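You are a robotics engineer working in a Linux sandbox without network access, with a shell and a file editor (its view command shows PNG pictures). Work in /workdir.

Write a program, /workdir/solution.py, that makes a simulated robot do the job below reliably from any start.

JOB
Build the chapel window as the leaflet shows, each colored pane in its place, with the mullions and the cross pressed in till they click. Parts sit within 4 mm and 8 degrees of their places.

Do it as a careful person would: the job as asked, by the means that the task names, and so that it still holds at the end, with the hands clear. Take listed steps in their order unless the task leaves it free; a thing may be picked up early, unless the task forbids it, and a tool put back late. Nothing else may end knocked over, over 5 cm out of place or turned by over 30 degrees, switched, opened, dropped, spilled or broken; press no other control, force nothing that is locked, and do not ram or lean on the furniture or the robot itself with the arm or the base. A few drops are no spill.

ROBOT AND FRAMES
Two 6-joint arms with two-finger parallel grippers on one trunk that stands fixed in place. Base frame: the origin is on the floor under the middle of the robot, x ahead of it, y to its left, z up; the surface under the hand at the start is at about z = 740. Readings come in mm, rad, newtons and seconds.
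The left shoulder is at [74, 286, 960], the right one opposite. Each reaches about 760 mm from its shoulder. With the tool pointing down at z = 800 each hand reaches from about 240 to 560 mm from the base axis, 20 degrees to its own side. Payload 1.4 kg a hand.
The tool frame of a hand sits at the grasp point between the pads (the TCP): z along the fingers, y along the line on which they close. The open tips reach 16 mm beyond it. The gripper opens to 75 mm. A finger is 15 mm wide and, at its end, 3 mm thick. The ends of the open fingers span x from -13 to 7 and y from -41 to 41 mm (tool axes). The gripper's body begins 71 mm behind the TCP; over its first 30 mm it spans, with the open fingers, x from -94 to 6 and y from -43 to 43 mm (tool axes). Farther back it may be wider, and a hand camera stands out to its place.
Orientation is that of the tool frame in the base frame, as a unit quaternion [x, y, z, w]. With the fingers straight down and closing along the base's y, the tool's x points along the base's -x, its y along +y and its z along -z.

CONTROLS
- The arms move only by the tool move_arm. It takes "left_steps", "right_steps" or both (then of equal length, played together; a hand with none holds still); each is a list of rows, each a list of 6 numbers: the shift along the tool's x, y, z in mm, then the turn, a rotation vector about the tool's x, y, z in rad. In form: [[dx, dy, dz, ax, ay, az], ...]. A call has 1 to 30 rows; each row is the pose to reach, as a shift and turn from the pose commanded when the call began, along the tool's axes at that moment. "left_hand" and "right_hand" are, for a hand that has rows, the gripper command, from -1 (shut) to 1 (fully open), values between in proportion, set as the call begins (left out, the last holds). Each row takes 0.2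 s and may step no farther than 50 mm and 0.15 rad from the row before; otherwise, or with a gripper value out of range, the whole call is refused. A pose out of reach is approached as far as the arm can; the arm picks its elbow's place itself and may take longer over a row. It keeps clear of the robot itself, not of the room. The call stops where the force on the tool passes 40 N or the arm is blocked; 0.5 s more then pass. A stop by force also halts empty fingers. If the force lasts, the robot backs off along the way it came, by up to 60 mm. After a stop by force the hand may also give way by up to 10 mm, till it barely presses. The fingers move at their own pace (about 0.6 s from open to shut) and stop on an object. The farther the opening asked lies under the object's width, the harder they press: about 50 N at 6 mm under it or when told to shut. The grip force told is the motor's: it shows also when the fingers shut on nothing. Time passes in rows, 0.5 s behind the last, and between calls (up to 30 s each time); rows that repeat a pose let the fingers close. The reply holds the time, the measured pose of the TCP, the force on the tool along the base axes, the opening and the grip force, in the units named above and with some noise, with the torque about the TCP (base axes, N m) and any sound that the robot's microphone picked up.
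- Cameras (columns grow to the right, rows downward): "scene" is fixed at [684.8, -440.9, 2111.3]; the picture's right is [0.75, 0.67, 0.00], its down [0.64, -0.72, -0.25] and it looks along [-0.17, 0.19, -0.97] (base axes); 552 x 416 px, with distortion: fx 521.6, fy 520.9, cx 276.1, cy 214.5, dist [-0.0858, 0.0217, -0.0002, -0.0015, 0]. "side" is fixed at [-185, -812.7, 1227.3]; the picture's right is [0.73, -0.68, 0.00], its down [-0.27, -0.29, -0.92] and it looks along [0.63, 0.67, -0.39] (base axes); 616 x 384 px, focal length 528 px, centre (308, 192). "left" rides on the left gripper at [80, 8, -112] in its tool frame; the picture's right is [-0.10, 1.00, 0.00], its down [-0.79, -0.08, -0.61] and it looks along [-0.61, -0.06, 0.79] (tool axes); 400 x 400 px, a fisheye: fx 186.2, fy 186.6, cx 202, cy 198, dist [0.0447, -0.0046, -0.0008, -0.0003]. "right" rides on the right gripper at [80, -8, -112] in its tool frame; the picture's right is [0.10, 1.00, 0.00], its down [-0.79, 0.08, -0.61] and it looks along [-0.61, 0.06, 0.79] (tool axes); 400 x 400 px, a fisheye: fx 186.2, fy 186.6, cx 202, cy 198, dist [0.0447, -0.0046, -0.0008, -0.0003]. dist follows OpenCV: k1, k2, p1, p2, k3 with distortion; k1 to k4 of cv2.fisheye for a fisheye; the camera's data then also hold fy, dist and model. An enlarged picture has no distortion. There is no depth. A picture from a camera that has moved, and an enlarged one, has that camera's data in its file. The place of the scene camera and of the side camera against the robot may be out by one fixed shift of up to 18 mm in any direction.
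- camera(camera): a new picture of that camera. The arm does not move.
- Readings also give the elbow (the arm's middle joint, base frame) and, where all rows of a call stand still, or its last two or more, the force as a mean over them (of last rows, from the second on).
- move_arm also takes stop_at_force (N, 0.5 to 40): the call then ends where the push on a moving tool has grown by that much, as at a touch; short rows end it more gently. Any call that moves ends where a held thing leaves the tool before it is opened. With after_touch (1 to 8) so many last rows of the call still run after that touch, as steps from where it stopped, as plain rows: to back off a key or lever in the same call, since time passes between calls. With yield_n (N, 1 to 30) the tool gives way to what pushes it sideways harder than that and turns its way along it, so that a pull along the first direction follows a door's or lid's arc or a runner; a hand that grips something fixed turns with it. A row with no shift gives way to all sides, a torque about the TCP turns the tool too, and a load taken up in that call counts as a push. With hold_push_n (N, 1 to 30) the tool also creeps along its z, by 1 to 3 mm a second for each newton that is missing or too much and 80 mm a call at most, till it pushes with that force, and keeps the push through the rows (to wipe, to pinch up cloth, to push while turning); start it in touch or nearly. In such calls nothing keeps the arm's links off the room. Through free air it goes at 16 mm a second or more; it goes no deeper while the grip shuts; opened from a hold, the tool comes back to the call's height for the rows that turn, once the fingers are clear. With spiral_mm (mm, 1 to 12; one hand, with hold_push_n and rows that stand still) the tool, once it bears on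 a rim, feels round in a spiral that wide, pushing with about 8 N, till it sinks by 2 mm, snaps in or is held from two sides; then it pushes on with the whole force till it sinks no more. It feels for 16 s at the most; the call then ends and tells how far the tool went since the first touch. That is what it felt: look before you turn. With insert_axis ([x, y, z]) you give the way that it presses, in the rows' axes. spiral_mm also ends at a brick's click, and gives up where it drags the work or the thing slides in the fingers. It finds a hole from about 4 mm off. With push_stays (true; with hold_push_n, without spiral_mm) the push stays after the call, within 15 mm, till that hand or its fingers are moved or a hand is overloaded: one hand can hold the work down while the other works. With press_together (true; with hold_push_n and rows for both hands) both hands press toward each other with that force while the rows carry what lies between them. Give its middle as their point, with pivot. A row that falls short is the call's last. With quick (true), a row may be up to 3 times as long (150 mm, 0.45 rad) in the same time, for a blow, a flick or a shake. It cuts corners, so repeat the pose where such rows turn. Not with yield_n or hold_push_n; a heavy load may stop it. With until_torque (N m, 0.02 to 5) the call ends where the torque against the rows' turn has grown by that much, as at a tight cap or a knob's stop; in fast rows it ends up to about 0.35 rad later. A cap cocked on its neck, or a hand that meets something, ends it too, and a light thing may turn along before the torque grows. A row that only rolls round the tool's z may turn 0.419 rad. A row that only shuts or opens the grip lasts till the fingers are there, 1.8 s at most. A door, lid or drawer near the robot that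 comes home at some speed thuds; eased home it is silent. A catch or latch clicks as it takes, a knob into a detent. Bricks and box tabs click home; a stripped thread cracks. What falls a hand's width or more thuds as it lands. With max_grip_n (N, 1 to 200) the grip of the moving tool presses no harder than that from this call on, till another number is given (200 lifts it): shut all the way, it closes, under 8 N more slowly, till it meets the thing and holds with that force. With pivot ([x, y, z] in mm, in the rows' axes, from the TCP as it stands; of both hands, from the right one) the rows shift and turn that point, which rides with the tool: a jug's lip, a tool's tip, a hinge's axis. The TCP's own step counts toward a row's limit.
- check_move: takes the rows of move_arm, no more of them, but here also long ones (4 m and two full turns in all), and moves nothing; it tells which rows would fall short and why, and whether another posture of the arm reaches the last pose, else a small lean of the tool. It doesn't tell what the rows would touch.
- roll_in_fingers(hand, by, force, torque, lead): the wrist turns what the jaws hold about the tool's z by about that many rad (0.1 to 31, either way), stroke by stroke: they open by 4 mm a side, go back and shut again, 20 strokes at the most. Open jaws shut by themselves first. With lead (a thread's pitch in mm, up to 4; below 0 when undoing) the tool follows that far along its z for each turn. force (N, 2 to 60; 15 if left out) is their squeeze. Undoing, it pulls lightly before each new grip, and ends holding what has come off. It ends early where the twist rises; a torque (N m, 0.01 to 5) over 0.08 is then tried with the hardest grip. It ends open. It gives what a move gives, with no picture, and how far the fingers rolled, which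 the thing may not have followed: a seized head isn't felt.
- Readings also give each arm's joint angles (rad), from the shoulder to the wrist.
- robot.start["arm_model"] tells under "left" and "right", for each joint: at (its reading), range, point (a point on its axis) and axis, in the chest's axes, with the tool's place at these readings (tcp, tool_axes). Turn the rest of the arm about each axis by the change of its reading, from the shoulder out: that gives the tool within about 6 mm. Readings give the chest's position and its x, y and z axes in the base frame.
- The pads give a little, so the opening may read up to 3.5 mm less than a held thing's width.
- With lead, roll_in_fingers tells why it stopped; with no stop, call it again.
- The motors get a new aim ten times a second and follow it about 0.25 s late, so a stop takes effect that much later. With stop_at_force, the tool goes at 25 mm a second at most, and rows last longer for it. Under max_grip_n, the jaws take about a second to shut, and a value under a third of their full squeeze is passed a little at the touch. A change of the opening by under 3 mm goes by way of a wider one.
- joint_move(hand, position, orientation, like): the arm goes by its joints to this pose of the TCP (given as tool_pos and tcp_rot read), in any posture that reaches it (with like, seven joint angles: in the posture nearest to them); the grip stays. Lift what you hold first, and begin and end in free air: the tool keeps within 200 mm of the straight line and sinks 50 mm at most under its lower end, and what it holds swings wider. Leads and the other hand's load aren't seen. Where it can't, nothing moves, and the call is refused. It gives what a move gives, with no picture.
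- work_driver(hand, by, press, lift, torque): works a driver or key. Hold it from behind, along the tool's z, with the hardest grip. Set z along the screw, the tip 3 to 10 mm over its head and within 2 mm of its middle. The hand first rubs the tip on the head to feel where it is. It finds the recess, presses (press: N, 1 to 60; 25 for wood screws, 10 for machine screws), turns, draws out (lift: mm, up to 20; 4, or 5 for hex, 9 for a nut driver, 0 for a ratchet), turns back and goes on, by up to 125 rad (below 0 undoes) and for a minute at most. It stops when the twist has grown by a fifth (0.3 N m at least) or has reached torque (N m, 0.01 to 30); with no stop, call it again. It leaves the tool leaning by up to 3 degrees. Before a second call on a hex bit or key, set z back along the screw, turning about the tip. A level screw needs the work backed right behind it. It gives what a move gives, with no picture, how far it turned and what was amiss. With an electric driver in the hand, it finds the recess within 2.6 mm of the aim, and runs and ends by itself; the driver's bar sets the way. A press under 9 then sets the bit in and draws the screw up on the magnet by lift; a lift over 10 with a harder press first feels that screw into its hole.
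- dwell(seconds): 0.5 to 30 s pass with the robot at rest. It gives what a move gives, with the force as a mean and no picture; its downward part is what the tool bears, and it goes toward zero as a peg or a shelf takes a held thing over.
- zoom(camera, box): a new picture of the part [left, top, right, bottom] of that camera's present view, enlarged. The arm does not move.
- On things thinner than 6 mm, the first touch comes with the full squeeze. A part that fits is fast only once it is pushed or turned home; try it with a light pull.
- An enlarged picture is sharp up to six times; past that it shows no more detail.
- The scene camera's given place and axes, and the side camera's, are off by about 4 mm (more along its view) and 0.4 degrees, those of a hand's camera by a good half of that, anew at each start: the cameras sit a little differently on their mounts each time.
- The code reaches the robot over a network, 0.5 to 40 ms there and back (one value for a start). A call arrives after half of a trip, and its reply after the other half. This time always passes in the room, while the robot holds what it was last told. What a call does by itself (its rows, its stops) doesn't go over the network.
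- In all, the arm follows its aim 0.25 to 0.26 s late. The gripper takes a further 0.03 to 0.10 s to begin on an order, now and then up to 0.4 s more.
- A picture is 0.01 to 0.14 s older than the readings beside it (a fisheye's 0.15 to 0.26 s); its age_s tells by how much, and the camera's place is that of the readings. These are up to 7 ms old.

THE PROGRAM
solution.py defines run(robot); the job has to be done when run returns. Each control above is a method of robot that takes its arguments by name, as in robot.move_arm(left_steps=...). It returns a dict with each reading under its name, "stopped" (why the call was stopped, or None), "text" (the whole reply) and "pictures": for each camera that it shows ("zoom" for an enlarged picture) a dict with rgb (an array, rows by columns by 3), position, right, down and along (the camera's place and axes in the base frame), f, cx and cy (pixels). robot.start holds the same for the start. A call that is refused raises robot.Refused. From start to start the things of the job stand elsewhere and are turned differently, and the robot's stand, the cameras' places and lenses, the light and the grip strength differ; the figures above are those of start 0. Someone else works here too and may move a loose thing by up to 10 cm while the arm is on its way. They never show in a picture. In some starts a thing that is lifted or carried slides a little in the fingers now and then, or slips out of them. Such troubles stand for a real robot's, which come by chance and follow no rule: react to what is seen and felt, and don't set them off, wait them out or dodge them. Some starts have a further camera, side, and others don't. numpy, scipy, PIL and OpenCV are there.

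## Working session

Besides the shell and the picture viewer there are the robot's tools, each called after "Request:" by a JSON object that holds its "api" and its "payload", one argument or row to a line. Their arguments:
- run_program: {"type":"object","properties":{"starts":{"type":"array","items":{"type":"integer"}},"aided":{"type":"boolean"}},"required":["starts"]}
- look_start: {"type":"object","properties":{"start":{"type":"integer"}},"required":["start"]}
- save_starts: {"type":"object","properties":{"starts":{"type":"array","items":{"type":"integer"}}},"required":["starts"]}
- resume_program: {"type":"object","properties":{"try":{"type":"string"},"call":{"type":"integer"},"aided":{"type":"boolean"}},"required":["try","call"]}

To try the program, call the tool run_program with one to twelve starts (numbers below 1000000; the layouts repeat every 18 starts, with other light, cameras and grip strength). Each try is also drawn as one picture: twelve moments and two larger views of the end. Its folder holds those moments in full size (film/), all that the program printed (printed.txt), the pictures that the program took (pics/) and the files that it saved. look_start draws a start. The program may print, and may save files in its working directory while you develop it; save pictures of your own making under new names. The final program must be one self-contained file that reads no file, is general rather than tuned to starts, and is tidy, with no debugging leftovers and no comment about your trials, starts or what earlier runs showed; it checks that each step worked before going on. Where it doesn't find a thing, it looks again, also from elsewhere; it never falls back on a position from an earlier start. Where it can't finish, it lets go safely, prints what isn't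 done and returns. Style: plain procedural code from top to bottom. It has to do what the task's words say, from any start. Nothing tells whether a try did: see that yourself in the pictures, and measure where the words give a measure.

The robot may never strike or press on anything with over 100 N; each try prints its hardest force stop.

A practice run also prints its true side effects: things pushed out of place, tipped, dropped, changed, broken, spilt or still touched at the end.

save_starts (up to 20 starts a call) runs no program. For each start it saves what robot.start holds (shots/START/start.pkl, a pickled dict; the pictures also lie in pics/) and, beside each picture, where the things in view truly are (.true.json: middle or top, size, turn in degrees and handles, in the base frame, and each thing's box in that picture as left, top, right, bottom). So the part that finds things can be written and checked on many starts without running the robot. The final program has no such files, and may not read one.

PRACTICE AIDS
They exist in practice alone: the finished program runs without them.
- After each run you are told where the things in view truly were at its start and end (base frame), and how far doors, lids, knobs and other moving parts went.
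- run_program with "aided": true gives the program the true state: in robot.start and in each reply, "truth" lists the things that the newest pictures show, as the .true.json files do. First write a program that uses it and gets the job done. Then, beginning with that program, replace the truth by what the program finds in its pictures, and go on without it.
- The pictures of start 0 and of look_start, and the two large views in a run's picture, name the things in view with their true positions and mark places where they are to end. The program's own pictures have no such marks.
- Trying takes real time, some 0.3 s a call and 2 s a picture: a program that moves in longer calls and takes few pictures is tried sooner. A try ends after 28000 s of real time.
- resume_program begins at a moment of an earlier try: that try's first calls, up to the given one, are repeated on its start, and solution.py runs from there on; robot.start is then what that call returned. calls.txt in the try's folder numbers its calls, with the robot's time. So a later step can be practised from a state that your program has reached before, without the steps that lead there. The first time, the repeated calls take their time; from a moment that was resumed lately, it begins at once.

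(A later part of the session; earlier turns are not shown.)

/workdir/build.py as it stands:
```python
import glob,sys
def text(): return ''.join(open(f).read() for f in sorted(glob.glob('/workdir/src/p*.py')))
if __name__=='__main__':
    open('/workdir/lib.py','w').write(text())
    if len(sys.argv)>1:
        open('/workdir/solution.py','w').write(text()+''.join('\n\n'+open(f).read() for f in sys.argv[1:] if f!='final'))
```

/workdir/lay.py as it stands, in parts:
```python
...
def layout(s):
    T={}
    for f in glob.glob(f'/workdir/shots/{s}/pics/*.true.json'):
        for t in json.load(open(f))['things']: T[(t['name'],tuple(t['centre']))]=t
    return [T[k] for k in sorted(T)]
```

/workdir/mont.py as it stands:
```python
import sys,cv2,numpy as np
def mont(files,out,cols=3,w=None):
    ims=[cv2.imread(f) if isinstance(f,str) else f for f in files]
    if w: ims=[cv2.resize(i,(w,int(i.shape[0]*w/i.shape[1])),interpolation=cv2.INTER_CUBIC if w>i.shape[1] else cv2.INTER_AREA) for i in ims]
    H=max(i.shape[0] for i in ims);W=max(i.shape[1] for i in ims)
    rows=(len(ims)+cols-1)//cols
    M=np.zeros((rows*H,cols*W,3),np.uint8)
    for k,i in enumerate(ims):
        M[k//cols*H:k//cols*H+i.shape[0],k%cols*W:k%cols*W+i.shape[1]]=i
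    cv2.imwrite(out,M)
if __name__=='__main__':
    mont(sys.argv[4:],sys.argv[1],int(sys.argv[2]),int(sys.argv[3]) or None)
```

```bash
cd /workdir; cat src/p3_vision.py; cat off.py; cat dev.py
```

```text
# ---------------------------------------------------------------- pictures

TABLE_TINT = np.array([-0.135, -0.085])
PAINTS = {"wood": (67, 16, 0.22, 0.7), "brown": (39, 14, 0.22, 0.9), "gold": (76, 14, 0.7, 9.0),
          "yellow": (82, 14, 0.7, 9.0), "red": (0, 20, 0.7, 9.0), "green": (140, 28, 0.4, 9.0),
          "blue": (-134, 25, 0.45, 9.0), "purple": (-58, 28, 0.35, 9.0), "table": (-148, 35, 0.085, 0.35)}
things = {}
casts = {}
chance = np.random.default_rng(0)


def tints(rgb):
    logs = np.log(rgb.astype(np.float32) + 6)
    return np.stack([logs[..., 0] - logs[..., 1], logs[..., 1] - logs[..., 2]], -1)


def make_view(camera, picture):
    pose = shift(*picture["position"])
    pose[:3, :3] = Rotation.from_matrix(np.array([picture[k] for k in ("right", "down", "along")]).T).as_matrix()
    return {"camera": camera, "pose": pose, "rgb": picture["rgb"].astype(np.float32), "maps": {},
            "focal": np.array([picture["f"], picture.get("fy", picture["f"])]),
            "centre": np.array([picture["cx"], picture["cy"]]),
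            "fisheye": picture.get("model") == "fisheye", "dist": picture.get("dist", [0.0] * 5)}


def project(view, points):
    local = (np.asarray(points) - view["pose"][:3, 3]) @ view["pose"][:3, :3]
    k = view["dist"]
    if view["fisheye"]:
        angle = np.arctan2(length(local[..., :2]), local[..., 2])[..., None]
        flat = unit(local[..., :2]) * angle * np.polyval([k[3], k[2], k[1], k[0], 1], angle ** 2)
    else:
        flat = local[..., :2] / np.maximum(local[..., 2:], 1.0)
        r2 = np.minimum(length(flat) ** 2, 2.0)[..., None]
        skew = np.array([k[3], k[2]])
        flat = flat * (np.polyval([k[4], k[1], k[0], 1], r2) + 2 * (flat @ skew)[..., None]) + r2 * skew
    return flat * view["focal"] + view["centre"] - 0.5


def in_picture(view, pixels, border=4):
    size = np.array(view["rgb"].shape[1::-1])
    inside = ((pixels > border) & (pixels < size - 1 - border)).all(-1)
    return inside & (length(pixels - size / 2) < 0.53 * size[0] - border) if view["fisheye"] else inside


def sample(image, pixels):
    """The image's values at an array of pixels, rows by columns by 2."""
    return cv2.remap(image, pixels.astype(np.float32), None, cv2.INTER_LINEAR, borderMode=cv2.BORDER_REPLICATE)


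def learn_cast(view):
    """Take the camera's colour cast from the pale blue table."""
    x, y = np.mgrid[230:620:6, -400:450:6].reshape(2, -1)
    pixels = project(view, np.stack([x, y, 0 * x + TABLE], -1))
    colours = sample(view["rgb"], pixels[None])[0][in_picture(view, pixels)]
    tint = tints(colours)
    pale = tint[(length(tint) < 0.33) & (colours.mean(-1) > 95)]
    casts[view["camera"]] = np.percentile(pale, 30, 0) - TABLE_TINT if len(pale) > 100 else np.zeros(2)


def ramp(values, low, high):
    return np.clip((values - low) / (high - low), 0, 1)


def paint_map(view, paint):
    """How well each pixel matches a paint, from 0 to 1."""
    maps = view["maps"]
    if not maps:
        smooth = cv2.GaussianBlur(view["rgb"], (0, 0), 0.7)
        tint = tints(smooth) - casts[view["camera"]] * ramp(smooth[..., 1:], 256, 225)
        tint[..., 0] = np.where((smooth[..., 0] > 246) & (tint[..., 1] > 0.15),
                                np.maximum(tint[..., 0], 0.45 * tint[..., 1]), tint[..., 0])
        maps.update(hue=np.arctan2(tint[..., 1], tint[..., 0]) / DEG, depth=length(tint),
                    light=np.log(view["rgb"].mean(-1) + 6))
    if paint not in maps:
        if paint == "white":
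            match = ramp(maps["depth"], 0.17, 0.1) * ramp(maps["light"], 4.2, 4.6) * (1 - paint_map(view, "table"))
        elif paint == "black":
            match = ramp(maps["depth"], 0.26, 0.16) * ramp(maps["light"], 4.7, 4.3)
        else:
            hue, width, low, high = PAINTS[paint]
            match = (ramp(abs((maps["hue"] - hue + 180) % 360 - 180), 1.3 * width, 0.7 * width)
                     * ramp(maps["depth"], 0.7 * low, 1.15 * low) * ramp(maps["depth"], 1.2 * high, 0.85 * high))
        maps[paint] = match.astype(np.float32)
    return maps[paint]


# ---------------------------------------------------------------- fitting shapes to pictures

def first_hits(origin, ends, among=None):
    """For rays from a point: where each first meets a known thing (1 at its end), and the paint there."""
    nearest, paints = np.full(len(ends), np.inf), np.full(len(ends), "", "U8")
    rays = unit(ends - origin)
    for thing in things.values() if among is None else among:
        back = inverse(thing["pose"])
        start = apply(back, [origin])[0]
        for part in SHAPES[thing["shape"]]["solids"]:
            middle = (part["points"].min(0) + part["points"].max(0)) / 2
            towards = thing["pose"][:3, :3] @ (middle - start)
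            near = np.flatnonzero(length(np.cross(rays, towards)) < length(part["points"] - middle).max())
            slope = (apply(back, ends[near]) - start) @ part["planes"][:, :3].T + 1e-12
            crossing = -(part["planes"][:, :3] @ start + part["planes"][:, 3]) / slope
            enter = np.where(slope < 0, crossing, -np.inf).max(1)
            hit = (enter < np.where(slope > 0, crossing, np.inf).min(1)) & (enter > 0) & (enter < nearest[near])
            nearest[near[hit]], paints[near[hit]] = enter[hit], part["paint"]
    return nearest, paints


def pick_rows(table, rows):
    return {key: column[rows] for key, column in table.items()}


def visible_edges(view, names, most=500):
    """Points on those edges of the named things that the view should show."""
    eye, tables = view["pose"][:3, 3], []
    for name in names:
        edges, pose = dict(SHAPES[things[name]["shape"]]["edges"]), things[name]["pose"]
        edges["at"] = apply(pose, edges["at"])
        edges.update({key: edges[key] @ pose[:3, :3].T for key in ("along", "first", "second")})
        tables.append(edges)
    edges = {key: np.concatenate([table[key] for table in tables]) for key in tables[0]}
    ray = unit(edges["at"] - eye)
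    first, second = ((ray * edges[key]).sum(-1) < 0 for key in ("first", "second"))
    sharp = (edges["first"] * edges["second"]).sum(-1) < 0.75
    wanted = np.choose(edges["kind"], [(first != second) | (first & sharp), first, first & ~second])
    edges["crease"] = (edges["kind"] == OUTLINE) & first & second
    outward = unit(np.cross(edges["along"], ray))
    lean = edges["second"] + edges["first"] * np.where(first & second, -1, 1)[:, None]
    edges["outward"] = outward * np.sign((outward * lean).sum(-1))[:, None]
    pixels = project(view, edges["at"])
    tangent = project(view, edges["at"] + edges["along"] * 0.1) - pixels
    across = project(view, edges["at"] + edges["outward"] * 0.1) - pixels
    normal = unit(tangent[:, ::-1] * [1, -1])
    edges["normal"] = normal * np.sign((normal * across).sum(-1))[:, None]
    edges["scale"] = abs((normal * across).sum(-1)) * 10 + 1e-6
    wanted &= in_picture(view, pixels) & (edges["from_end"] * length(tangent) * 10 > 1.2)
    rows = np.flatnonzero(wanted)
    cells = np.c_[pixels[rows] // 3, (edges["normal"][rows] * 1.2).round(), edges["crease"][rows]]
    rows = rows[np.sort(np.unique(cells, axis=0, return_index=True)[1])]
    edges = pick_rows(edges, rows[::1 + len(rows) // (2 * most)])
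    aside = edges["outward"] * (2.5 / edges["scale"])[:, None]
    slack = np.where(edges["kind"] == OUTLINE, 0.4, 5.0) / length(edges["at"] - eye)
    free = first_hits(eye, edges["at"])[0] > 1 - slack
    for side in (-1, 1):
        reach, paints = first_hits(eye, edges["at"] + side * aside)
        free &= (reach > 1 - slack - 3 * length(aside) / length(edges["at"] - eye))
    edges["crease"] |= (edges["kind"] == OUTLINE) & (paints == edges["paint"])
    edges["channel"] = np.where(edges["kind"] == OUTLINE, edges["paint"], "light")
    rows = np.flatnonzero(free)
    return pick_rows(edges, rows[::1 + len(rows) // most])


def correction(twist, centre):
    return shift(*centre) @ from_step(twist) @ shift(*-centre)


def pixel_slopes(view, points, centre):
    """How the pixels of points move when the points shift, and turn about a centre."""
    pixels = project(view, points)
    moves = [np.broadcast_to(axis, points.shape) for axis in np.eye(3)]
    moves += [np.cross(axis, points - centre) for axis in np.eye(3)]
    sizes = [0.1] * 3 + [0.001] * 3
    return pixels, np.stack([(project(view, points + m * s) - pixels) / s for m, s in zip(moves, sizes)], -1)


def outline_slope(view, channel, blur):
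    """The gradient of a paint's map, scaled to about 1 at a clean outline."""
    if (channel, blur) not in view["maps"]:
        paint_map(view, "table")
        smooth = cv2.GaussianBlur(paint_map(view, channel), (0, 0), blur)
        slope = np.dstack(np.gradient(smooth)[::-1]) * 2.5 * blur
        view["maps"][channel, blur] = (slope / np.maximum(1, length(slope))[..., None]).astype(np.float32)
    return view["maps"][channel, blur]


def rough_fit(view, edges, centre, spread):
    """Search widely for the move, in units of the spread, that lays outlines on their paints."""
    rows = np.flatnonzero(~edges["crease"])
    edges = pick_rows(edges, rows[::1 + len(rows) // 250])
    if len(rows) < 10:
        return np.zeros(spread.shape[1])
    pixels, slopes = pixel_slopes(view, edges["at"], centre)
    slopes = slopes @ spread
    stiffness, axes = np.linalg.eigh(np.einsum("nia,nib->ab", slopes, slopes) / len(pixels))
    tries = chance.normal(size=(3000, len(axes))) * 1.3
    tries[0] = 0
    for blur in (5.0, 3.5, 2.5, 1.8, 1.3):
        moved = pixels + (tries @ slopes.reshape(-1, len(axes)).T).reshape(len(tries), -1, 2)
        score = -0.008 * (tries ** 2).sum(1)
        for channel in np.unique(edges["channel"]):
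            mine = edges["channel"] == channel
            slope = sample(outline_slope(view, channel, blur), moved[:, mine])
            score -= np.einsum("kni,ni->k", slope, edges["normal"][mine]) / len(pixels)
        best = tries[np.argsort(-score)[:25]]
        jitter = np.minimum(0.6, 0.4 * blur / np.sqrt(abs(stiffness) + 1e-9))
        tries = np.vstack([best, best.repeat(32, 0) + (chance.normal(size=(800, len(axes))) * jitter) @ axes.T])
    return best[0]


def edge_offsets(view, edges, pixels, reach):
    """Along each normal: how far off the likeliest edge lies, and how clear it is (0 to 1)."""
    steps = np.arange(-reach - 2, reach + 2.1, 0.5)
    line = pixels[:, None] + steps[:, None] * edges["normal"][:, None]
    beside = (edges["normal"][:, ::-1] * [1, -1])[:, None]
    colour = sum(sample(view["rgb"], line + k * beside) for k in (-1, 0, 1)) / 3
    change = colour[:, 5:-3] - colour[:, 3:-5]
    inner, outer = np.log(colour[:, 1:-7] + 10), np.log(colour[:, 7:-1] + 10)
    match = np.zeros(line.shape[:2], np.float32)
    for paint in np.unique(edges["paint"]):
        match[edges["paint"] == paint] = sample(paint_map(view, paint), line[edges["paint"] == paint])
    gate = np.where(edges["crease"][:, None], np.minimum(match[:, :-8], match[:, 8:]),
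                    (0.15 + 0.85 * match[:, :-8]) * (1 - 0.6 * match[:, 8:]))
    gate = np.where(edges["kind"][:, None] == OUTLINE, gate, (change.sum(-1) < 0) * match[:, :-8] ** 0.3)
    size = length(change)
    clarity = ramp(length(outer - inner), 0.06, 0.35) * gate
    peak = (size[:, 1:-1] >= size[:, :-2]) & (size[:, 1:-1] > size[:, 2:])
    merit = peak * (clarity * np.sqrt(size) * np.exp(-(steps[4:-4] / reach) ** 2))[:, 1:-1]
    rows, k = np.arange(len(pixels)), merit.argmax(1) + 1
    before, here, after = size[rows, k - 1], size[rows, k], size[rows, k + 1]
    offsets = steps[k + 4] + 0.25 * np.clip((after - before) / (2 * here - before - after + 1e-6), -1, 1)
    return offsets, clarity[rows, k] * (merit.max(1) > 0)


def move_things(names, move):
    for name in names:
        things[name]["pose"] = move @ things[name]["pose"]


def fit(names, views, centre, spread, search=True):
    """Find the rigid move that lays the named things on the pictures.

    The columns of spread are the moves (shift, turn about centre) to be expected. Gives the move,
    the share of the outline that was found again, and the spread that is left.
    """
    amount, move, found, information = np.zeros(spread.shape[1]), np.eye(4), 0.0, np.eye(spread.shape[1])
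    if search:
        amount = rough_fit(views[0], visible_edges(views[0], names), centre, spread)
    for count, reaches in enumerate([(4, 3, 2)] + [(6, 4, 3)] * (len(views) > 1) + [(2, 2)]):
        move = correction(spread @ amount, centre)
        move_things(names, move)
        seen = [(view, visible_edges(view, names)) for view in (views if count else views[:1])]
        move_things(names, inverse(move))
        seen = [(view, edges, apply(inverse(move), edges["at"])) for view, edges in seen if len(edges["at"]) > 5]
        if not seen:
            return np.eye(4), 0.0, spread
        for reach in reaches:
            rows = []
            for view, edges, points in seen:
                twist = spread @ amount
                pixels, slopes = pixel_slopes(view, apply(correction(twist, centre), points), centre + twist[:3])
                offsets, clarity = edge_offsets(view, edges, pixels, reach)
                noise = np.hypot(0.3, 0.15 * edges["scale"])
                weight = clarity * np.where(edges["crease"], 0.3, 1) * min(1, 60 / len(points))
                rows.append((np.einsum("ni,nia->na", edges["normal"], slopes) @ spread, offsets, noise, weight,
                             clarity, edges["crease"]))
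            slopes, offsets, noise, weight, clarity, crease = map(np.concatenate, zip(*rows))
            change = np.zeros(len(amount))
            for loose in (2 * reach, reach, 2, 2):
                trust = weight / noise ** 2 / (1 + ((offsets - slopes @ change) / (loose * noise)) ** 2) ** 2
                information = np.eye(len(amount)) + (slopes.T * trust) @ slopes
                change = np.linalg.solve(information, (slopes.T * trust) @ offsets - amount)
            amount = amount + change
            close = abs(offsets - slopes @ change) < 0.4 + 2 * noise
            found = (close & (clarity > 0.3) & ~crease).sum() / max(12, (~crease).sum())
    return correction(spread @ amount, centre), found, spread @ np.linalg.cholesky(np.linalg.inv(information))


# ---------------------------------------------------------------- searching the table

CELL = 3.0


def footprint(members):
    """Probe points for a group of things at the origin: on its top, and on a ring round it."""
    points = np.vstack([apply(m["pose"], SHAPES[m["shape"]]["points"]) for m in members])
    half = int(abs(points[:, :2]).max() / CELL) + 6
    x, y = np.mgrid[-half:half + 1, -half:half + 1].reshape(2, -1) * CELL
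    reach, paints = first_hits(np.array([0, 0, 1e6]), np.stack([x, y, 0 * x], -1), members)
    heights = np.where(np.isfinite(reach), (1 - reach) * 1e6, 0)
    inside = np.isfinite(reach).reshape(2 * half + 1, -1)
    away = cv2.distanceTransform((~inside).astype(np.uint8), cv2.DIST_L2, 3).ravel() * CELL
    layers = {}
    for paint in set(paints) & {"white", *PAINTS}:
        levels = np.where(paints == paint, (heights / 12).round(), -1)
        share = (paints == paint).sum() ** 0.5 / sum((paints == p).sum() ** 0.5 for p in set(paints) - {""})
        for level in np.unique(levels[levels >= 0]):
            chosen = levels == level
            layers[paint, heights[chosen].mean()] = (np.c_[x, y][chosen], share / (paints == paint).sum())
    ring = (away > 4) & (away < 13)
    main = SHAPES[members[0]["shape"]]["solids"][0]["paint"]
    layers[main, 0.4 * min(points[:, 2].max(), 24) + 0.01] = (np.c_[x, y][ring], -1 / ring.sum())
    return layers, int(half * 1.42)


def likely_places(view, members, area, yaws, count):
    """The places on the table, within an area, where the picture looks most like the group."""
    layers, half = footprint(members)
    x, y = np.meshgrid(np.arange(area[0], area[1], CELL), np.arange(area[2], area[3], CELL), indexing="ij")
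    wide_x, wide_y = np.meshgrid(area[0] + np.arange(-half, len(x) + half) * CELL,
                                 area[2] + np.arange(-half, x.shape[1] + half) * CELL, indexing="ij")
    flats = {}
    for paint, height in layers:
        pixels = project(view, np.stack([wide_x, wide_y, 0 * wide_x + TABLE + height], -1))
        flats[paint, height] = np.where(in_picture(view, pixels, 0), sample(paint_map(view, paint), pixels), 0.3)
    best, best_yaw = np.full(x.shape, -1.0), np.zeros(x.shape)
    for yaw in yaws:
        score = 0
        for key, (probes, weight) in layers.items():
            kernel = np.zeros((2 * half + 1,) * 2, np.float32)
            np.add.at(kernel, tuple((probes @ turn(Z, yaw)[:2, :2].T / CELL).round().astype(int).T + half), weight)
            score += cv2.matchTemplate(flats[key].astype(np.float32), kernel, cv2.TM_CCORR)
        best_yaw, best = np.where(score > best, yaw, best_yaw), np.maximum(score, best)
    places = []
    for _ in range(count):
        k = np.unravel_index(best.argmax(), best.shape)
        places.append((best[k], on_table(x[k], y[k], best_yaw[k])))
        best[np.hypot(x - x[k], y - y[k]) < 0.5 * half * CELL] = -1
    return places
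import os;os.environ["OPENBLAS_NUM_THREADS"]="1"
# offline helpers: exec after lib
import pickle,glob,time,sys
import build
exec(build.text())
import kin
from mont import mont
from lay import layout
np.set_printoptions(precision=3,suppress=True,linewidth=200)
def load(run): return pickle.load(open(glob.glob(f'/workdir/runs/{run}/log.pkl')[0],'rb'))
def startof(s): return pickle.load(open(f'/workdir/shots/{s}/start.pkl','rb'))
def tp(t): return shift(*t['centre'][:2],t['foot_top_z'][0])@turn(Z,t['yaw']*DEG)
def world(s):
    things.clear();L=layout(s);g=lambda n:[t for t in L if n in t['name']]
    things['plinth']={'shape':'plinth','pose':tp(g('plinth')[0])}
    things['gable']={'shape':'gable','pose':tp(g('gable')[0])}
    for i,t in enumerate(g('light')): things[f'light{i}']={'shape':'light','pose':tp(t)}
    for i,t in enumerate(g('pane')): things[f'pane{i}']={'shape':t['name'],'pose':tp(t)}
    things['pane rack']={'shape':'pane rack','pose':tp(g('white')[0])@shift(z=-6)}
    m=sorted(g('mull'),key=lambda t:-t['centre'][1]);a,b=np.array(m[0]['centre']),np.array(m[2]['centre'])
    R=on_table(*(a+(b-a)*.75)[:2],np.arctan2(*(b-a)[1::-1]))
    things['mullion rack']={'shape':'mullion rack','pose':R}
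    for i,(x,y) in enumerate(RACK_SOCKETS): things[f'mullion{i}']={'shape':'mullion','pose':R@shift(x,y,6)}
    for c,p in startof(s)['pictures'].items(): learn_cast(make_view(c,p))
def hand(p):
    for k in [k for k in things if k.startswith(('finger','palm'))]: del things[k]
    if p['cam'] in SIDE:
        T=kin.read(p['r'],p['cam']);o=p['r'][p['cam']+'_opening']/2
        things['finger+']={'shape':'finger+','pose':T@shift(y=o)};things['finger-']={'shape':'finger-','pose':T@shift(y=-o)};things['palm']={'shape':'palm','pose':T}
def overlay(view,names,k=2,box=None):
    im=cv2.resize(view['rgb'].astype(np.uint8)[:,:,::-1],None,fx=k,fy=k,interpolation=cv2.INTER_CUBIC)
    e=visible_edges(view,names,900)
    if len(e['at']):
        u=project(view,e['at']);o,c=edge_offsets(view,e,u,2)
        for p,oo,cc,cr,sc in zip(u,o,c,e['crease'],e['scale']):
            good=cc>.3 and abs(oo)<.4+2*np.hypot(.3,.15*sc)
            cv2.circle(im,tuple(int(round(((x+.5)*k-.5)*8)) for x in p),7,((255,255,0) if good else (255,0,255)) if cr else ((0,255,0) if good else (0,0,255)),-1,cv2.LINE_AA,3)
    if box is not None: im=im[int(max(0,box[1])*k):int(box[3]*k),int(max(0,box[0])*k):int(box[2]*k)]
    return im
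def dims(kind,make,par,groups,iters=4,free=None,verbose=True,extra=True):
    """groups: list of (state dict of things, names, views, spread). refines par (dict) and the poses."""
    keys=[k for k in par if free is None or k in free];bias=np.zeros(3)
    for it in range(iters):
        SHAPES[kind]=make(**par);base=SHAPES[kind]['edges']['at'];SHAPES[kind]['edges']['index']=np.arange(len(base))
        for s in SHAPES.values():
            if s is not SHAPES[kind]: s['edges']['index']=-np.ones(len(s['edges']['at']),int)
        dP=[]
        for k in keys:
            for e in (1e-4,-1e-4):
                a=make(**{**par,k:par[k]+e})['edges']['at']
                if a.shape==base.shape and abs(a-base).max()<0.01: dP.append((a-base)/e);break
            else: print('no slope',k);dP.append(0*base)
        dP=np.stack(dP,-1);n=len(keys)+3;H=np.eye(n)*0.3;g=np.zeros(n);F=[];R=[]
        if not extra: H[-3:,-3:]+=np.eye(3)*1e9
        for st,names,views,spread in groups:
            things.clear();things.update(st);casts.update(views[0].get('casts',{}))
            c=things[names[0]]['pose'][:3,3]
            D,f,_=fit(names,views,c,spread,False);move_things(names,D);F.append(f)
            A=[];b=[]
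            for v in views:
              for nm in names:
                e=visible_edges(v,[nm])
                if len(e['at'])<3: continue
                u,J=pixel_slopes(v,e['at'],c);o,cl=edge_offsets(v,e,u,4 if it<iters-2 else 2)
                Jn=np.einsum('ni,nia->na',e['normal'],J)
                Jp=np.einsum('na,ab,nbk->nk',Jn[:,:3],things[nm]['pose'][:3,:3],dP[e['index']])*(e['index']>=0)[:,None]
                con=(sample(v['rgb'],(u+2*e['normal'])[None])-sample(v['rgb'],(u-2*e['normal'])[None]))[0].mean(-1)
                Jx=np.c_[e['normal'],np.tanh(con/40)]
                noise=np.hypot(.3,.1*e['scale']);r=o-Jx@bias
                w=np.sqrt(cl*np.where(e['crease'],.3,1)*min(1,60/len(u))/noise**2/(1+(r/((4 if it<iters-2 else 2)*noise))**2)**2)
                A.append(np.c_[Jp,Jx,Jn@spread]*w[:,None]);b.append(r*w);R+=list(r[cl>.5])
            if not A: continue
            A=np.vstack(A);b=np.concatenate(b);M=A.T@A;y=A.T@b
            K=M[:n,n:]@np.linalg.inv(M[n:,n:]+np.eye(spread.shape[1]))
            H+=M[:n,:n]-K@M[n:,:n];g+=y[:n]-K@y[n:]
        d=np.linalg.solve(H,g);sd=np.sqrt(np.diag(np.linalg.inv(H)))
        for k,x in zip(keys,d): par[k]+=x
        bias+=d[-3:]
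        if verbose: print('found %.2f mad %.2f'%(np.mean(F),np.median(np.abs(R))),' '.join('%s=%.2f(%.2f)'%(k,par[k],s) for k,s in zip(keys,sd)),'bias',bias)
    SHAPES[kind]=make(**par)
    for s in SHAPES.values(): s['edges'].pop('index',None)
    return par
def state(): return {k:dict(v) for k,v in things.items()}
def cast_from(P):
    for cam in {p['cam'] for p in P}:
        C=[]
        for p in [p for p in P if p['cam']==cam and (p.get('model'))][:5]:
            learn_cast(make_view(cam,p));C.append(casts[cam])
        C=[c for c in C if c.any()]
        if C: casts[cam]=np.median(C,0)
WIDE=np.diag([8,8,8,.05,.05,.05])
def aligned(run,s,names,select=lambda p:True):
    """groups of pictures with the world moved onto them"""
    P=load(run)['pics'];world(s);cast_from(P);W=state();G=[]
    for i,p in enumerate(P):
        if p['cam'] not in SIDE: continue
        v=make_view(p['cam'],p);v['casts']=dict(casts);v['p']=p;v['i']=i
        if not p.get('model'):
            if G and G[-1][2][0]['i']+len(G[-1][2])==i: G[-1][2].append(v)
            continue
        if not select(p): continue
        things.clear();things.update({k:dict(t) for k,t in W.items()});hand(p);T=kin.read(p['r'],p['cam'])
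        D,f,S=fit(names,[v],T[:3,3]-T[:3,2]*100,WIDE);move_things(list(W),D);v['found']=f
        if f>.45: G.append((state(),names,[v],WIDE))
    return G
import pickle,time,cv2
from kin import *
np.set_printoptions(precision=3,suppress=True,linewidth=200)
DEAD=np.array([0.010,0.032,0.019,0.025,0.017,0.016]);BIAS=np.array([0,-0.004,-0.004,0,0,0])
S={'log':[],'pics':[]}
DOWN=np.diag([-1.,1,-1])
def init(robot):
    S['robot']=robot;S['r']=robot.start
    S['cmd']={h:read(robot.start,h) for h in SIDE}
def Q(h): return measured(S['r'],h)
def note(r,tag=None):
    if 'left_tool_pos' in r: S['r']=r
    S['log'].append((tag,{h:S['cmd'][h].copy() for h in SIDE},{k:v for k,v in r.items() if k not in('text','truth','pictures')}))
def send(h,qs,hold=0,**k):
    C=S['cmd'][h];prev=ik(h,C);rows=[]
    for q in qs:
        n=1
        while True:
            P=[fk(h,prev+(q-prev)*f) for f in np.linspace(0,1,n+1)]
            D=np.array([rel(a,b) for a,b in zip(P,P[1:])])
            if np.linalg.norm(D[:,:3],axis=1).max()<35 and np.linalg.norm(D[:,3:],axis=1).max()<0.13: break
            n+=1
        rows+=P[1:];prev=q
    rows+=[rows[-1]]*hold
    for i in range(0,len(rows),20):
        ch=rows[i:i+20]
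        kk=dict(k)
        if 'grip' in kk: kk[h+'_hand']=kk.pop('grip')
        r=S['robot'].move_arm(**{h+'_steps':[rel(S['cmd'][h],N).tolist() for N in ch]},**kk)
        S['cmd'][h]=ch[-1];note(r)
        if r['stopped']: print('STOP',r['stopped']);break
    return r
def goto(h,T,n=2,line=True,**k):
    q0=Q(h);T0=fk(h,q0);g=ik(h,T);assert g is not None and (g>LO).all() and (g<HI).all(),g
    if line:
        d=rel(T0,T);m=int(np.linalg.norm(d[:3])/25)+1
        qs=[ik(h,T0@pose(rot(d[3:]*f),d[:3]*f)) for f in np.linspace(0,1,m+1)[1:]]
    else: qs=[g]
    P=[q0]+qs
    send(h,[b+BIAS+DEAD*np.clip((b-a)/0.004,-1,1) for a,b in zip(P,P[1:])],hold=1,**k)
    for i in range(n):
        e=g-Q(h)
        send(h,[g+BIAS+DEAD*np.clip(e/0.004,-1,1)])
    return rel(T,fk(h,Q(h)))
def grip(h,v,**k):
    r=S['robot'].move_arm(**{h+'_steps':[[0]*6]*3,h+'_hand':v},**k);note(r);return r
def tool(p,yaw=0,tilt=0,lean=0):
    return pose(Rz(np.radians(yaw))@Ry(-np.radians(tilt))@Rx(np.radians(lean))@DOWN,p)
def keep(p,name,cam):
    S['pics'].append(dict(p,name=name,cam=cam,r={k:v for k,v in S['r'].items() if k not in('text','truth','pictures')},cmd=dict(S['cmd'])))
    cv2.imwrite('z_%02d_%s.png'%(len(S['pics'])-1,name),p['rgb'][:,:,::-1]);return p
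def snap(cam,name='x'):
    r=S['robot'].camera(camera=cam);note(r)
    p=keep(r['pictures'][cam],name,cam);S['pics'][-1]['truth']=r.get('truth');return p
def zoom(cam,box,name='x'):
    r=S['robot'].zoom(camera=cam,box=[float(b) for b in box]);return keep(r['pictures']['zoom'],name,cam)
def campose(p): return pose(np.array([p['right'],p['down'],p['along']]).T,p['position'])
def project(p,X):
    d=np.array(p.get('dist',np.zeros(5)));m=p.get('model')
    x=X[:,0]/X[:,2];y=X[:,1]/X[:,2]
    if m=='fisheye':
        r=np.hypot(X[:,0],X[:,1])+1e-9;t=np.arctan2(r,X[:,2]);t2=t*t
        s=t*(1+t2*(d[0]+t2*(d[1]+t2*(d[2]+t2*d[3]))))/r;x=X[:,0]*s;y=X[:,1]*s
    elif m=='radial':
        r2=x*x+y*y;s=1+r2*(d[0]+r2*(d[1]+r2*d[4]))
        x,y=x*s+2*d[2]*x*y+d[3]*(r2+2*x*x),y*s+d[2]*(r2+2*y*y)+2*d[3]*x*y
    return np.c_[p['f']*x+p['cx'],p.get('fy',p['f'])*y+p['cy']]
def app(T,X): return np.asarray(X,float)@T[:3,:3].T+T[:3,3]
def zoom_at(cam,X,half,name='x'):
    p=S['robot'].start['pictures'][cam]
    if cam in SIDE: C=read(S['r'],cam)@inv(read(S['robot'].start,cam))@campose(p)
    else: C=campose(p)
    u=project(p,app(inv(C),[X]))[0];H,W=p['rgb'].shape[:2]
    return zoom(cam,[max(0,u[0]-half),max(0,u[1]-half),min(W,u[0]+half),min(H,u[1]+half)],name)
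def done():
    pickle.dump({'log':S['log'],'pics':S['pics']},open('log.pkl','wb'))
```

View /workdir/start0/pics/000_scene.png

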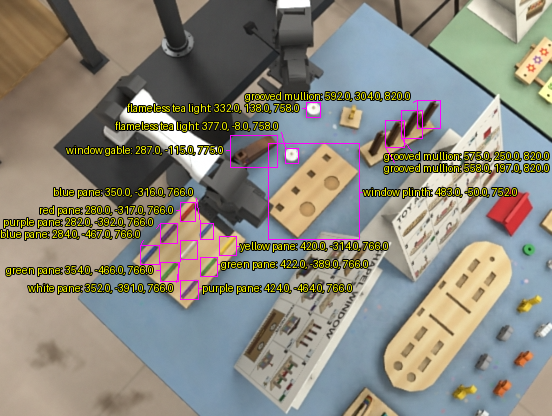

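```bash
cd /workdir; cat lay.py mont.py kin.py; ls runs | tr '\n' ' '; ls runs/010_start0 | head -40; python3 -c "
from lay import layout
for s in range(18):
    L=layout(s)
    print(s,' | '.join('%s %d,%d,%d'%(t['name'][:7],t['centre'][0],t['centre'][1],t['yaw']) for t in L if not('pane' in t['name'] and 'white' not in t['name']) ))
"
```

```text
import json,glob,numpy as np
def layout(s):
    T={}
    for f in glob.glob(f'/workdir/shots/{s}/pics/*.true.json'):
        for t in json.load(open(f))['things']: T[(t['name'],tuple(t['centre']))]=t
    return [T[k] for k in sorted(T)]
import sys,cv2,numpy as np
def mont(files,out,cols=3,w=None):
    ims=[cv2.imread(f) if isinstance(f,str) else f for f in files]
    if w: ims=[cv2.resize(i,(w,int(i.shape[0]*w/i.shape[1])),interpolation=cv2.INTER_CUBIC if w>i.shape[1] else cv2.INTER_AREA) for i in ims]
    H=max(i.shape[0] for i in ims);W=max(i.shape[1] for i in ims)
    rows=(len(ims)+cols-1)//cols
    M=np.zeros((rows*H,cols*W,3),np.uint8)
    for k,i in enumerate(ims):
        M[k//cols*H:k//cols*H+i.shape[0],k%cols*W:k%cols*W+i.shape[1]]=i
    cv2.imwrite(out,M)
if __name__=='__main__':
    mont(sys.argv[4:],sys.argv[1],int(sys.argv[2]),int(sys.argv[3]) or None)
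import numpy as np
from scipy.spatial.transform import Rotation as Ro
SIDE={'left':1.0,'right':-1.0}
LO=np.array([-2.583,-1.536,0.035,-1.536,0.035,-2.059]);HI=np.array([3.019,2.059,3.054,1.536,3.107,2.059])
def rot(v): return Ro.from_rotvec(v).as_matrix()
def pose(R=np.eye(3),p=(0,0,0)):
    T=np.eye(4);T[:3,:3]=R;T[:3,3]=p;return T
def inv(T): return pose(T[:3,:3].T,-T[:3,:3].T@T[:3,3])
def Rz(a): c,s=np.cos(a),np.sin(a);return np.array([[c,-s,0],[s,c,0],[0,0,1.]])
def Ry(a): c,s=np.cos(a),np.sin(a);return np.array([[c,0,s],[0,1.,0],[-s,0,c]])
def Rx(a): c,s=np.cos(a),np.sin(a);return np.array([[1.,0,0],[0,c,-s],[0,s,c]])
def chain(h,q):
    s=SIDE[h]
    R=Rz(-s*q[0]);p=np.array([60,300*s,960.]);P=[p];A=[np.array([0,0,-s])]
    p=p+R@[20,0,0];P.append(p);A.append(R[:,1]);R=R@Ry(q[1])
    p=p+R@[0,0,264];P.append(p);A.append(R[:,1]);R=R@Ry(q[2]-np.pi/2)
    p=p+R@[245,0,60];P.append(p);A.append(R[:,1]);R=R@Ry(q[3]-np.pi/2)
    p=p+R@[0,0,-74];P.append(p);A.append(s*R[:,0]);R=R@Rx(s*(q[4]-np.pi/2))
    P.append(p);A.append(s*R[:,2]);R=R@Rz(s*q[5])
    return pose(R@np.diag([-1.,1,-1]),p+R@[-44,0,-166.3]),np.array(P),np.array(A)
def fk(h,q): return chain(h,q)[0]
def jac(h,q):
    T,P,A=chain(h,q)
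    return np.vstack([np.cross(A,T[:3,3]-P).T,A.T])
def ik(h,T):
    s=SIDE[h];R=T[:3,:3]
    w=T[:3,3]+R@[-44,0,-166.3]-[60,300*s,960.]
    a=np.arctan2(w[1],w[0]);R1=Rz(a).T@R;z=R1[:,2]
    pitch=np.arctan2(-z[2],z[0])
    x=np.hypot(w[0],w[1])-20-74*np.cos(pitch);y=w[2]+74*np.sin(pitch)
    L=np.hypot(245,60);d=np.hypot(x,y)
    c=(d*d-264**2-L*L)/(2*264*L)
    if abs(c)>1: return None
    e=np.arccos(c)
    q2=np.arctan2(x,y)-np.arctan2(L*np.sin(e),264+L*c)
    q3=e+np.arctan2(60,245)
    q4=pitch-q2-q3+np.pi/2
    M=Ry(pitch-np.pi/2).T@R1@np.diag([-1.,1,-1])
    b=np.arctan2(-M[1,2],M[2,2]);g=np.arctan2(-M[0,1],M[0,0])
    return np.array([-s*a,q2,q3,q4,np.pi/2+s*b,s*g])
def read(r,h): return pose(Ro.from_quat(r[h+'_tcp_rot']).as_matrix(),r[h+'_tool_pos'])
def joints(r,h): return np.delete(np.array(r[h+'_joint angles']),2)
def rel(A,B):
    D=inv(A)@B
    return np.r_[D[:3,3],Ro.from_matrix(D[:3,:3]).as_rotvec()]
if __name__=='__main__':
    import pickle
    np.set_printoptions(precision=4,suppress=True,linewidth=200)
    for s in (0,1,5,11):
        d=pickle.load(open(f'shots/{s}/start.pkl','rb'))
        for h in SIDE:
            q=np.delete(d['arm_model'][h]['at'],2);T=read(d,h)
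            print(rel(fk(h,q),T),ik(h,T)-q)
    q=np.array([.3,.8,1.2,.4,1.1,-1.3]);print(ik('left',fk('left',q))-q,ik('right',fk('right',q))-q)
def measured(r,h):
    q=joints(r,h);T=read(r,h)
    e=rel(fk(h,q),T);R=T[:3,:3];e=np.r_[R@e[:3],R@e[3:]]
    w=np.r_[[1/0.1]*3,[1/0.001]*3]
    A=np.vstack([jac(h,q)*w[:,None],np.eye(6)/0.0008])
    return q+np.linalg.lstsq(A,np.r_[e*w,np.zeros(6)],rcond=None)[0]
002_start0 003_start0 004_start1 005_start2 006_start0 007_start0 008_start0 008_start1 008_start2 008_start3 008_start4 008_start5 009_start10 009_start11 009_start12 009_start13 009_start14 009_start15 009_start16 009_start17 009_start6 009_start7 009_start8 009_start9 010_start0 011_start0 011_start2 011_start4 011_start9 012_start0 012_start4 calls.txt
film
film.png
log.pkl
pics
printed.txt
solution.py
z_00_L_cross.png
z_01_L_cross.png
z_02_L_crossz.png
z_03_L_cross.png
z_04_L_crossz.png
z_05_L_crossat.png
z_06_L_held.png
z_07_L_heldz.png
z_08_S_cross.png
z_09_R_mull.png
z_10_R_mullz.png
z_11_C_grip.png
z_12_R_gable.png
z_13_R_gablez.png
z_14_R_gable.png
z_15_R_gableheld.png
z_16_S_g.png
z_17_S_g.png
z_18_S_g.png
z_19_S_g.png
z_20_S_g.png
0 flamele 332,138,-82 | flamele 377,-8,123 | grooved 558,197,-107 | grooved 575,250,-107 | grooved 592,304,-107 | white p 352,-391,-89 | window  287,-115,79 | window  483,-50,-91
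1 flamele 381,280,28 | flamele 393,401,-97 | grooved 539,341,-67 | grooved 562,290,-67 | grooved 584,238,-67 | white p 435,-324,-96 | window  309,-8,83 | window  486,-16,54
2 flamele 326,401,-99 | flamele 444,393,16 | grooved 591,352,-82 | grooved 599,297,-82 | grooved 607,241,-82 | white p 460,-271,-87 | window  614,-1,80 | window  467,19,-95
3 flamele 461,605,-124 | flamele 509,505,-60 | grooved 608,400,-93 | grooved 611,456,-93 | grooved 615,512,-93 | white p 490,-187,-80 | window  375,142,76 | window  521,147,-91
4 flamele 441,302,136 | flamele 455,159,121 | grooved 538,365,-86 | grooved 542,309,-86 | grooved 546,253,-86 | white p 372,-298,-97 | window  266,-7,87 | window  478,-26,-91
5 flamele 272,246,-106 | flamele 397,207,154 | grooved 474,427,-72 | grooved 492,374,-72 | grooved 509,321,-72 | white p 489,-268,-89 | window  252,-160,-94 | window  445,31,135
6 flamele 388,329,70 | flamele 678,419,106 | grooved 588,391,-97 | grooved 596,446,-97 | grooved 603,502,-97 | white p 520,-212,-88 | window  413,153,-107 | window  548,161,-91
7 flamele 281,317,64 | flamele 548,62,148 | grooved 459,282,-91 | grooved 460,338,-91 | grooved 460,394,-91 | white p 390,-357,-111 | window  220,3,103 | window  388,-7,-95
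8 flamele 283,498,-131 | flamele 285,-19,43 | grooved 462,371,-91 | grooved 464,427,-91 | grooved 465,483,-91 | white p 436,-202,-86 | window  261,151,90 | window  437,101,75
9 flamele 341,385,-79 | flamele 538,305,66 | grooved 451,372,-87 | grooved 454,316,-87 | grooved 456,260,-87 | white p 292,-297,-92 | window  274,-36,-91 | window  463,4,96
10 flamele 391,382,-161 | flamele 658,465,74 | grooved 531,468,-84 | grooved 537,412,-84 | grooved 542,356,-84 | white p 511,-182,-86 | window  308,21,-78 | window  501,122,-24
11 flamele 333,219,-120 | flamele 504,356,-174 | grooved 531,201,-69 | grooved 551,149,-69 | grooved 571,97,-69 | white p 432,-410,-66 | window  272,-69,101 | window  403,-83,95
12 flamele 269,125,-177 | flamele 452,547,-36 | grooved 563,396,-89 | grooved 563,452,-89 | grooved 564,340,-89 | white p 431,-252,-77 | window  386,25,-95 | window  497,96,-93
13 flamele 306,355,176 | flamele 534,132,175 | grooved 423,277,-79 | grooved 433,222,-79 | grooved 444,167,-79 | white p 366,-417,-115 | window  263,-104,51 | window  445,-85,-97
14 flamele 300,85,170 | flamele 567,275,22 | grooved 487,348,-88 | grooved 488,292,-88 | grooved 490,236,-88 | white p 454,-357,-77 | window  279,-129,78 | window  463,-16,99
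15 flamele 386,164,-77 | flamele 451,304,-77 | grooved 556,225,-108 | grooved 574,278,-108 | grooved 591,331,-108 | white p 376,-339,-89 | window  278,-88,82 | window  468,40,1
16 flamele 344,357,-39 | flamele 372,170,-169 | grooved 534,292,-93 | grooved 537,348,-93 | grooved 540,404,-93 | white p 446,-288,-96 | window  338,2,-61 | window  491,28,-88
17 flamele 278,327,-13 | flamele 470,210,51 | grooved 569,270,-107 | grooved 586,324,-107 | grooved 602,377,-107 | white p 399,-333,-71 | window  290,26,-112 | window  473,-41,-86
```

```bash
cd /workdir; python3 mont.py v/a.png 3 520 runs/010_start0/z_02* runs/010_start0/z_04* runs/010_start0/z_07* runs/010_start0/z_10* runs/010_start0/z_13* runs/010_start0/z_14*; ls runs/011_start0 | grep z_ | tr '\n' ' '; ls runs/007_start0 | grep z_ | tr '\n' ' '; cat t10.py | head -60
```

```text
z_00_scene.png z_01_cal.png z_02_cal.png z_03_zoom.png z_04_cal.png z_05_zoom.png z_06_cal.png z_07_cal.png z_08_cal.png z_09_cal.png z_10_cal.png z_11_cal.png z_12_cal.png z_13_cal.png z_14_cal.png z_15_cal.png z_16_cal.png z_17_cal.png z_18_cal.png z_19_cal.png z_20_back0+1.png z_21_back0-1.png z_22_back1+1.png z_23_back1-1.png z_24_back2+1.png z_25_back2-1.png z_26_back3+1.png z_27_back3-1.png z_28_back4+1.png z_29_back4-1.png z_30_back5+1.png z_31_back5-1.png z_32_near.png z_33_zoom.png z_34_zoom.png z_35_cal.png z_36_cal.png z_37_zoom.png z_38_cal.png z_39_zoom.png z_40_cal.png z_41_cal.png z_42_cal.png z_43_cal.png z_44_cal.png z_45_cal.png z_46_cal.png z_47_cal.png z_48_cal.png z_49_cal.png z_50_cal.png z_51_cal.png z_52_cal.png z_53_cal.png z_54_back0+1.png z_55_back0-1.png z_56_back1+1.png z_57_back1-1.png z_58_back2+1.png z_59_back2-1.png z_60_back3+1.png z_61_back3-1.png z_62_back4+1.png z_63_back4-1.png z_64_back5+1.png z_65_back5-1.png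 z_00_L_over.png z_01_L_pre.png z_02_L_prez.png z_03_side.png z_04_scene.png z_05_L_at.png z_06_L_grip.png z_07_L_lift.png z_08_L_plinth.png z_09_L_plinthz.png z_10_side.png z_11_bottom.png z_12_top.png z_13_grip.png z_14_grip.png z_15_R.png z_16_Rbottom.png z_17_Rtop.png exec(open('off.py').read())
def M(shape,pose=np.eye(4)): return {'shape':shape,'pose':pose}
GR={'plinth':([M('plinth')],180,5),'pane rack':([M('pane rack')],180,5),'mullion rack':([M('mullion rack')]+[M('mullion',shift(x,y,6)) for x,y in RACK_SOCKETS],180,5),
 'gable':([M('gable')],180,5),'light':([M('light')],1,5),'holder':([M('holder'),M('cross',shift(z=6))],180,15),'stand':([M('stand')],360,6)}
ims=[]
for s in map(int,sys.argv[1:]):
    world(s);W=state();v=make_view('scene',load(f'00[89]_start{s}')['pics'][0]);learn_cast(v);out=[];things.clear()
    for k,(mem,rng,st) in GR.items():
        t=time.time();n=2 if k in('light','stand') else 1
        pl=likely_places(v,mem,(200,760,-560,680) if k!='stand' else (500,950,-500,600),np.arange(0,rng,st)*DEG,n+1)
        tr=[W[x]['pose'] for x in W if x.rstrip('01')==k]
        err=[min([length(p[:2,3]-T[:2,3]) for T in tr]+[999]) for _,p in pl[:n]]
        out.append('%s %s e%s'%(k[:6],'/'.join('%.2f'%a for a,_ in pl),'/'.join('%d'%e for e in err if e<999)))
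        for i,(_,p) in enumerate(pl[:n]):
            for j,m in enumerate(mem): things[f'{k}{i}{j}']=M(m['shape'],p@m['pose'])
    print(s,' | '.join(out),flush=True);ims.append(overlay(v,list(things),1))
mont(ims,f'v/d{sys.argv[1]}.png',3)
```

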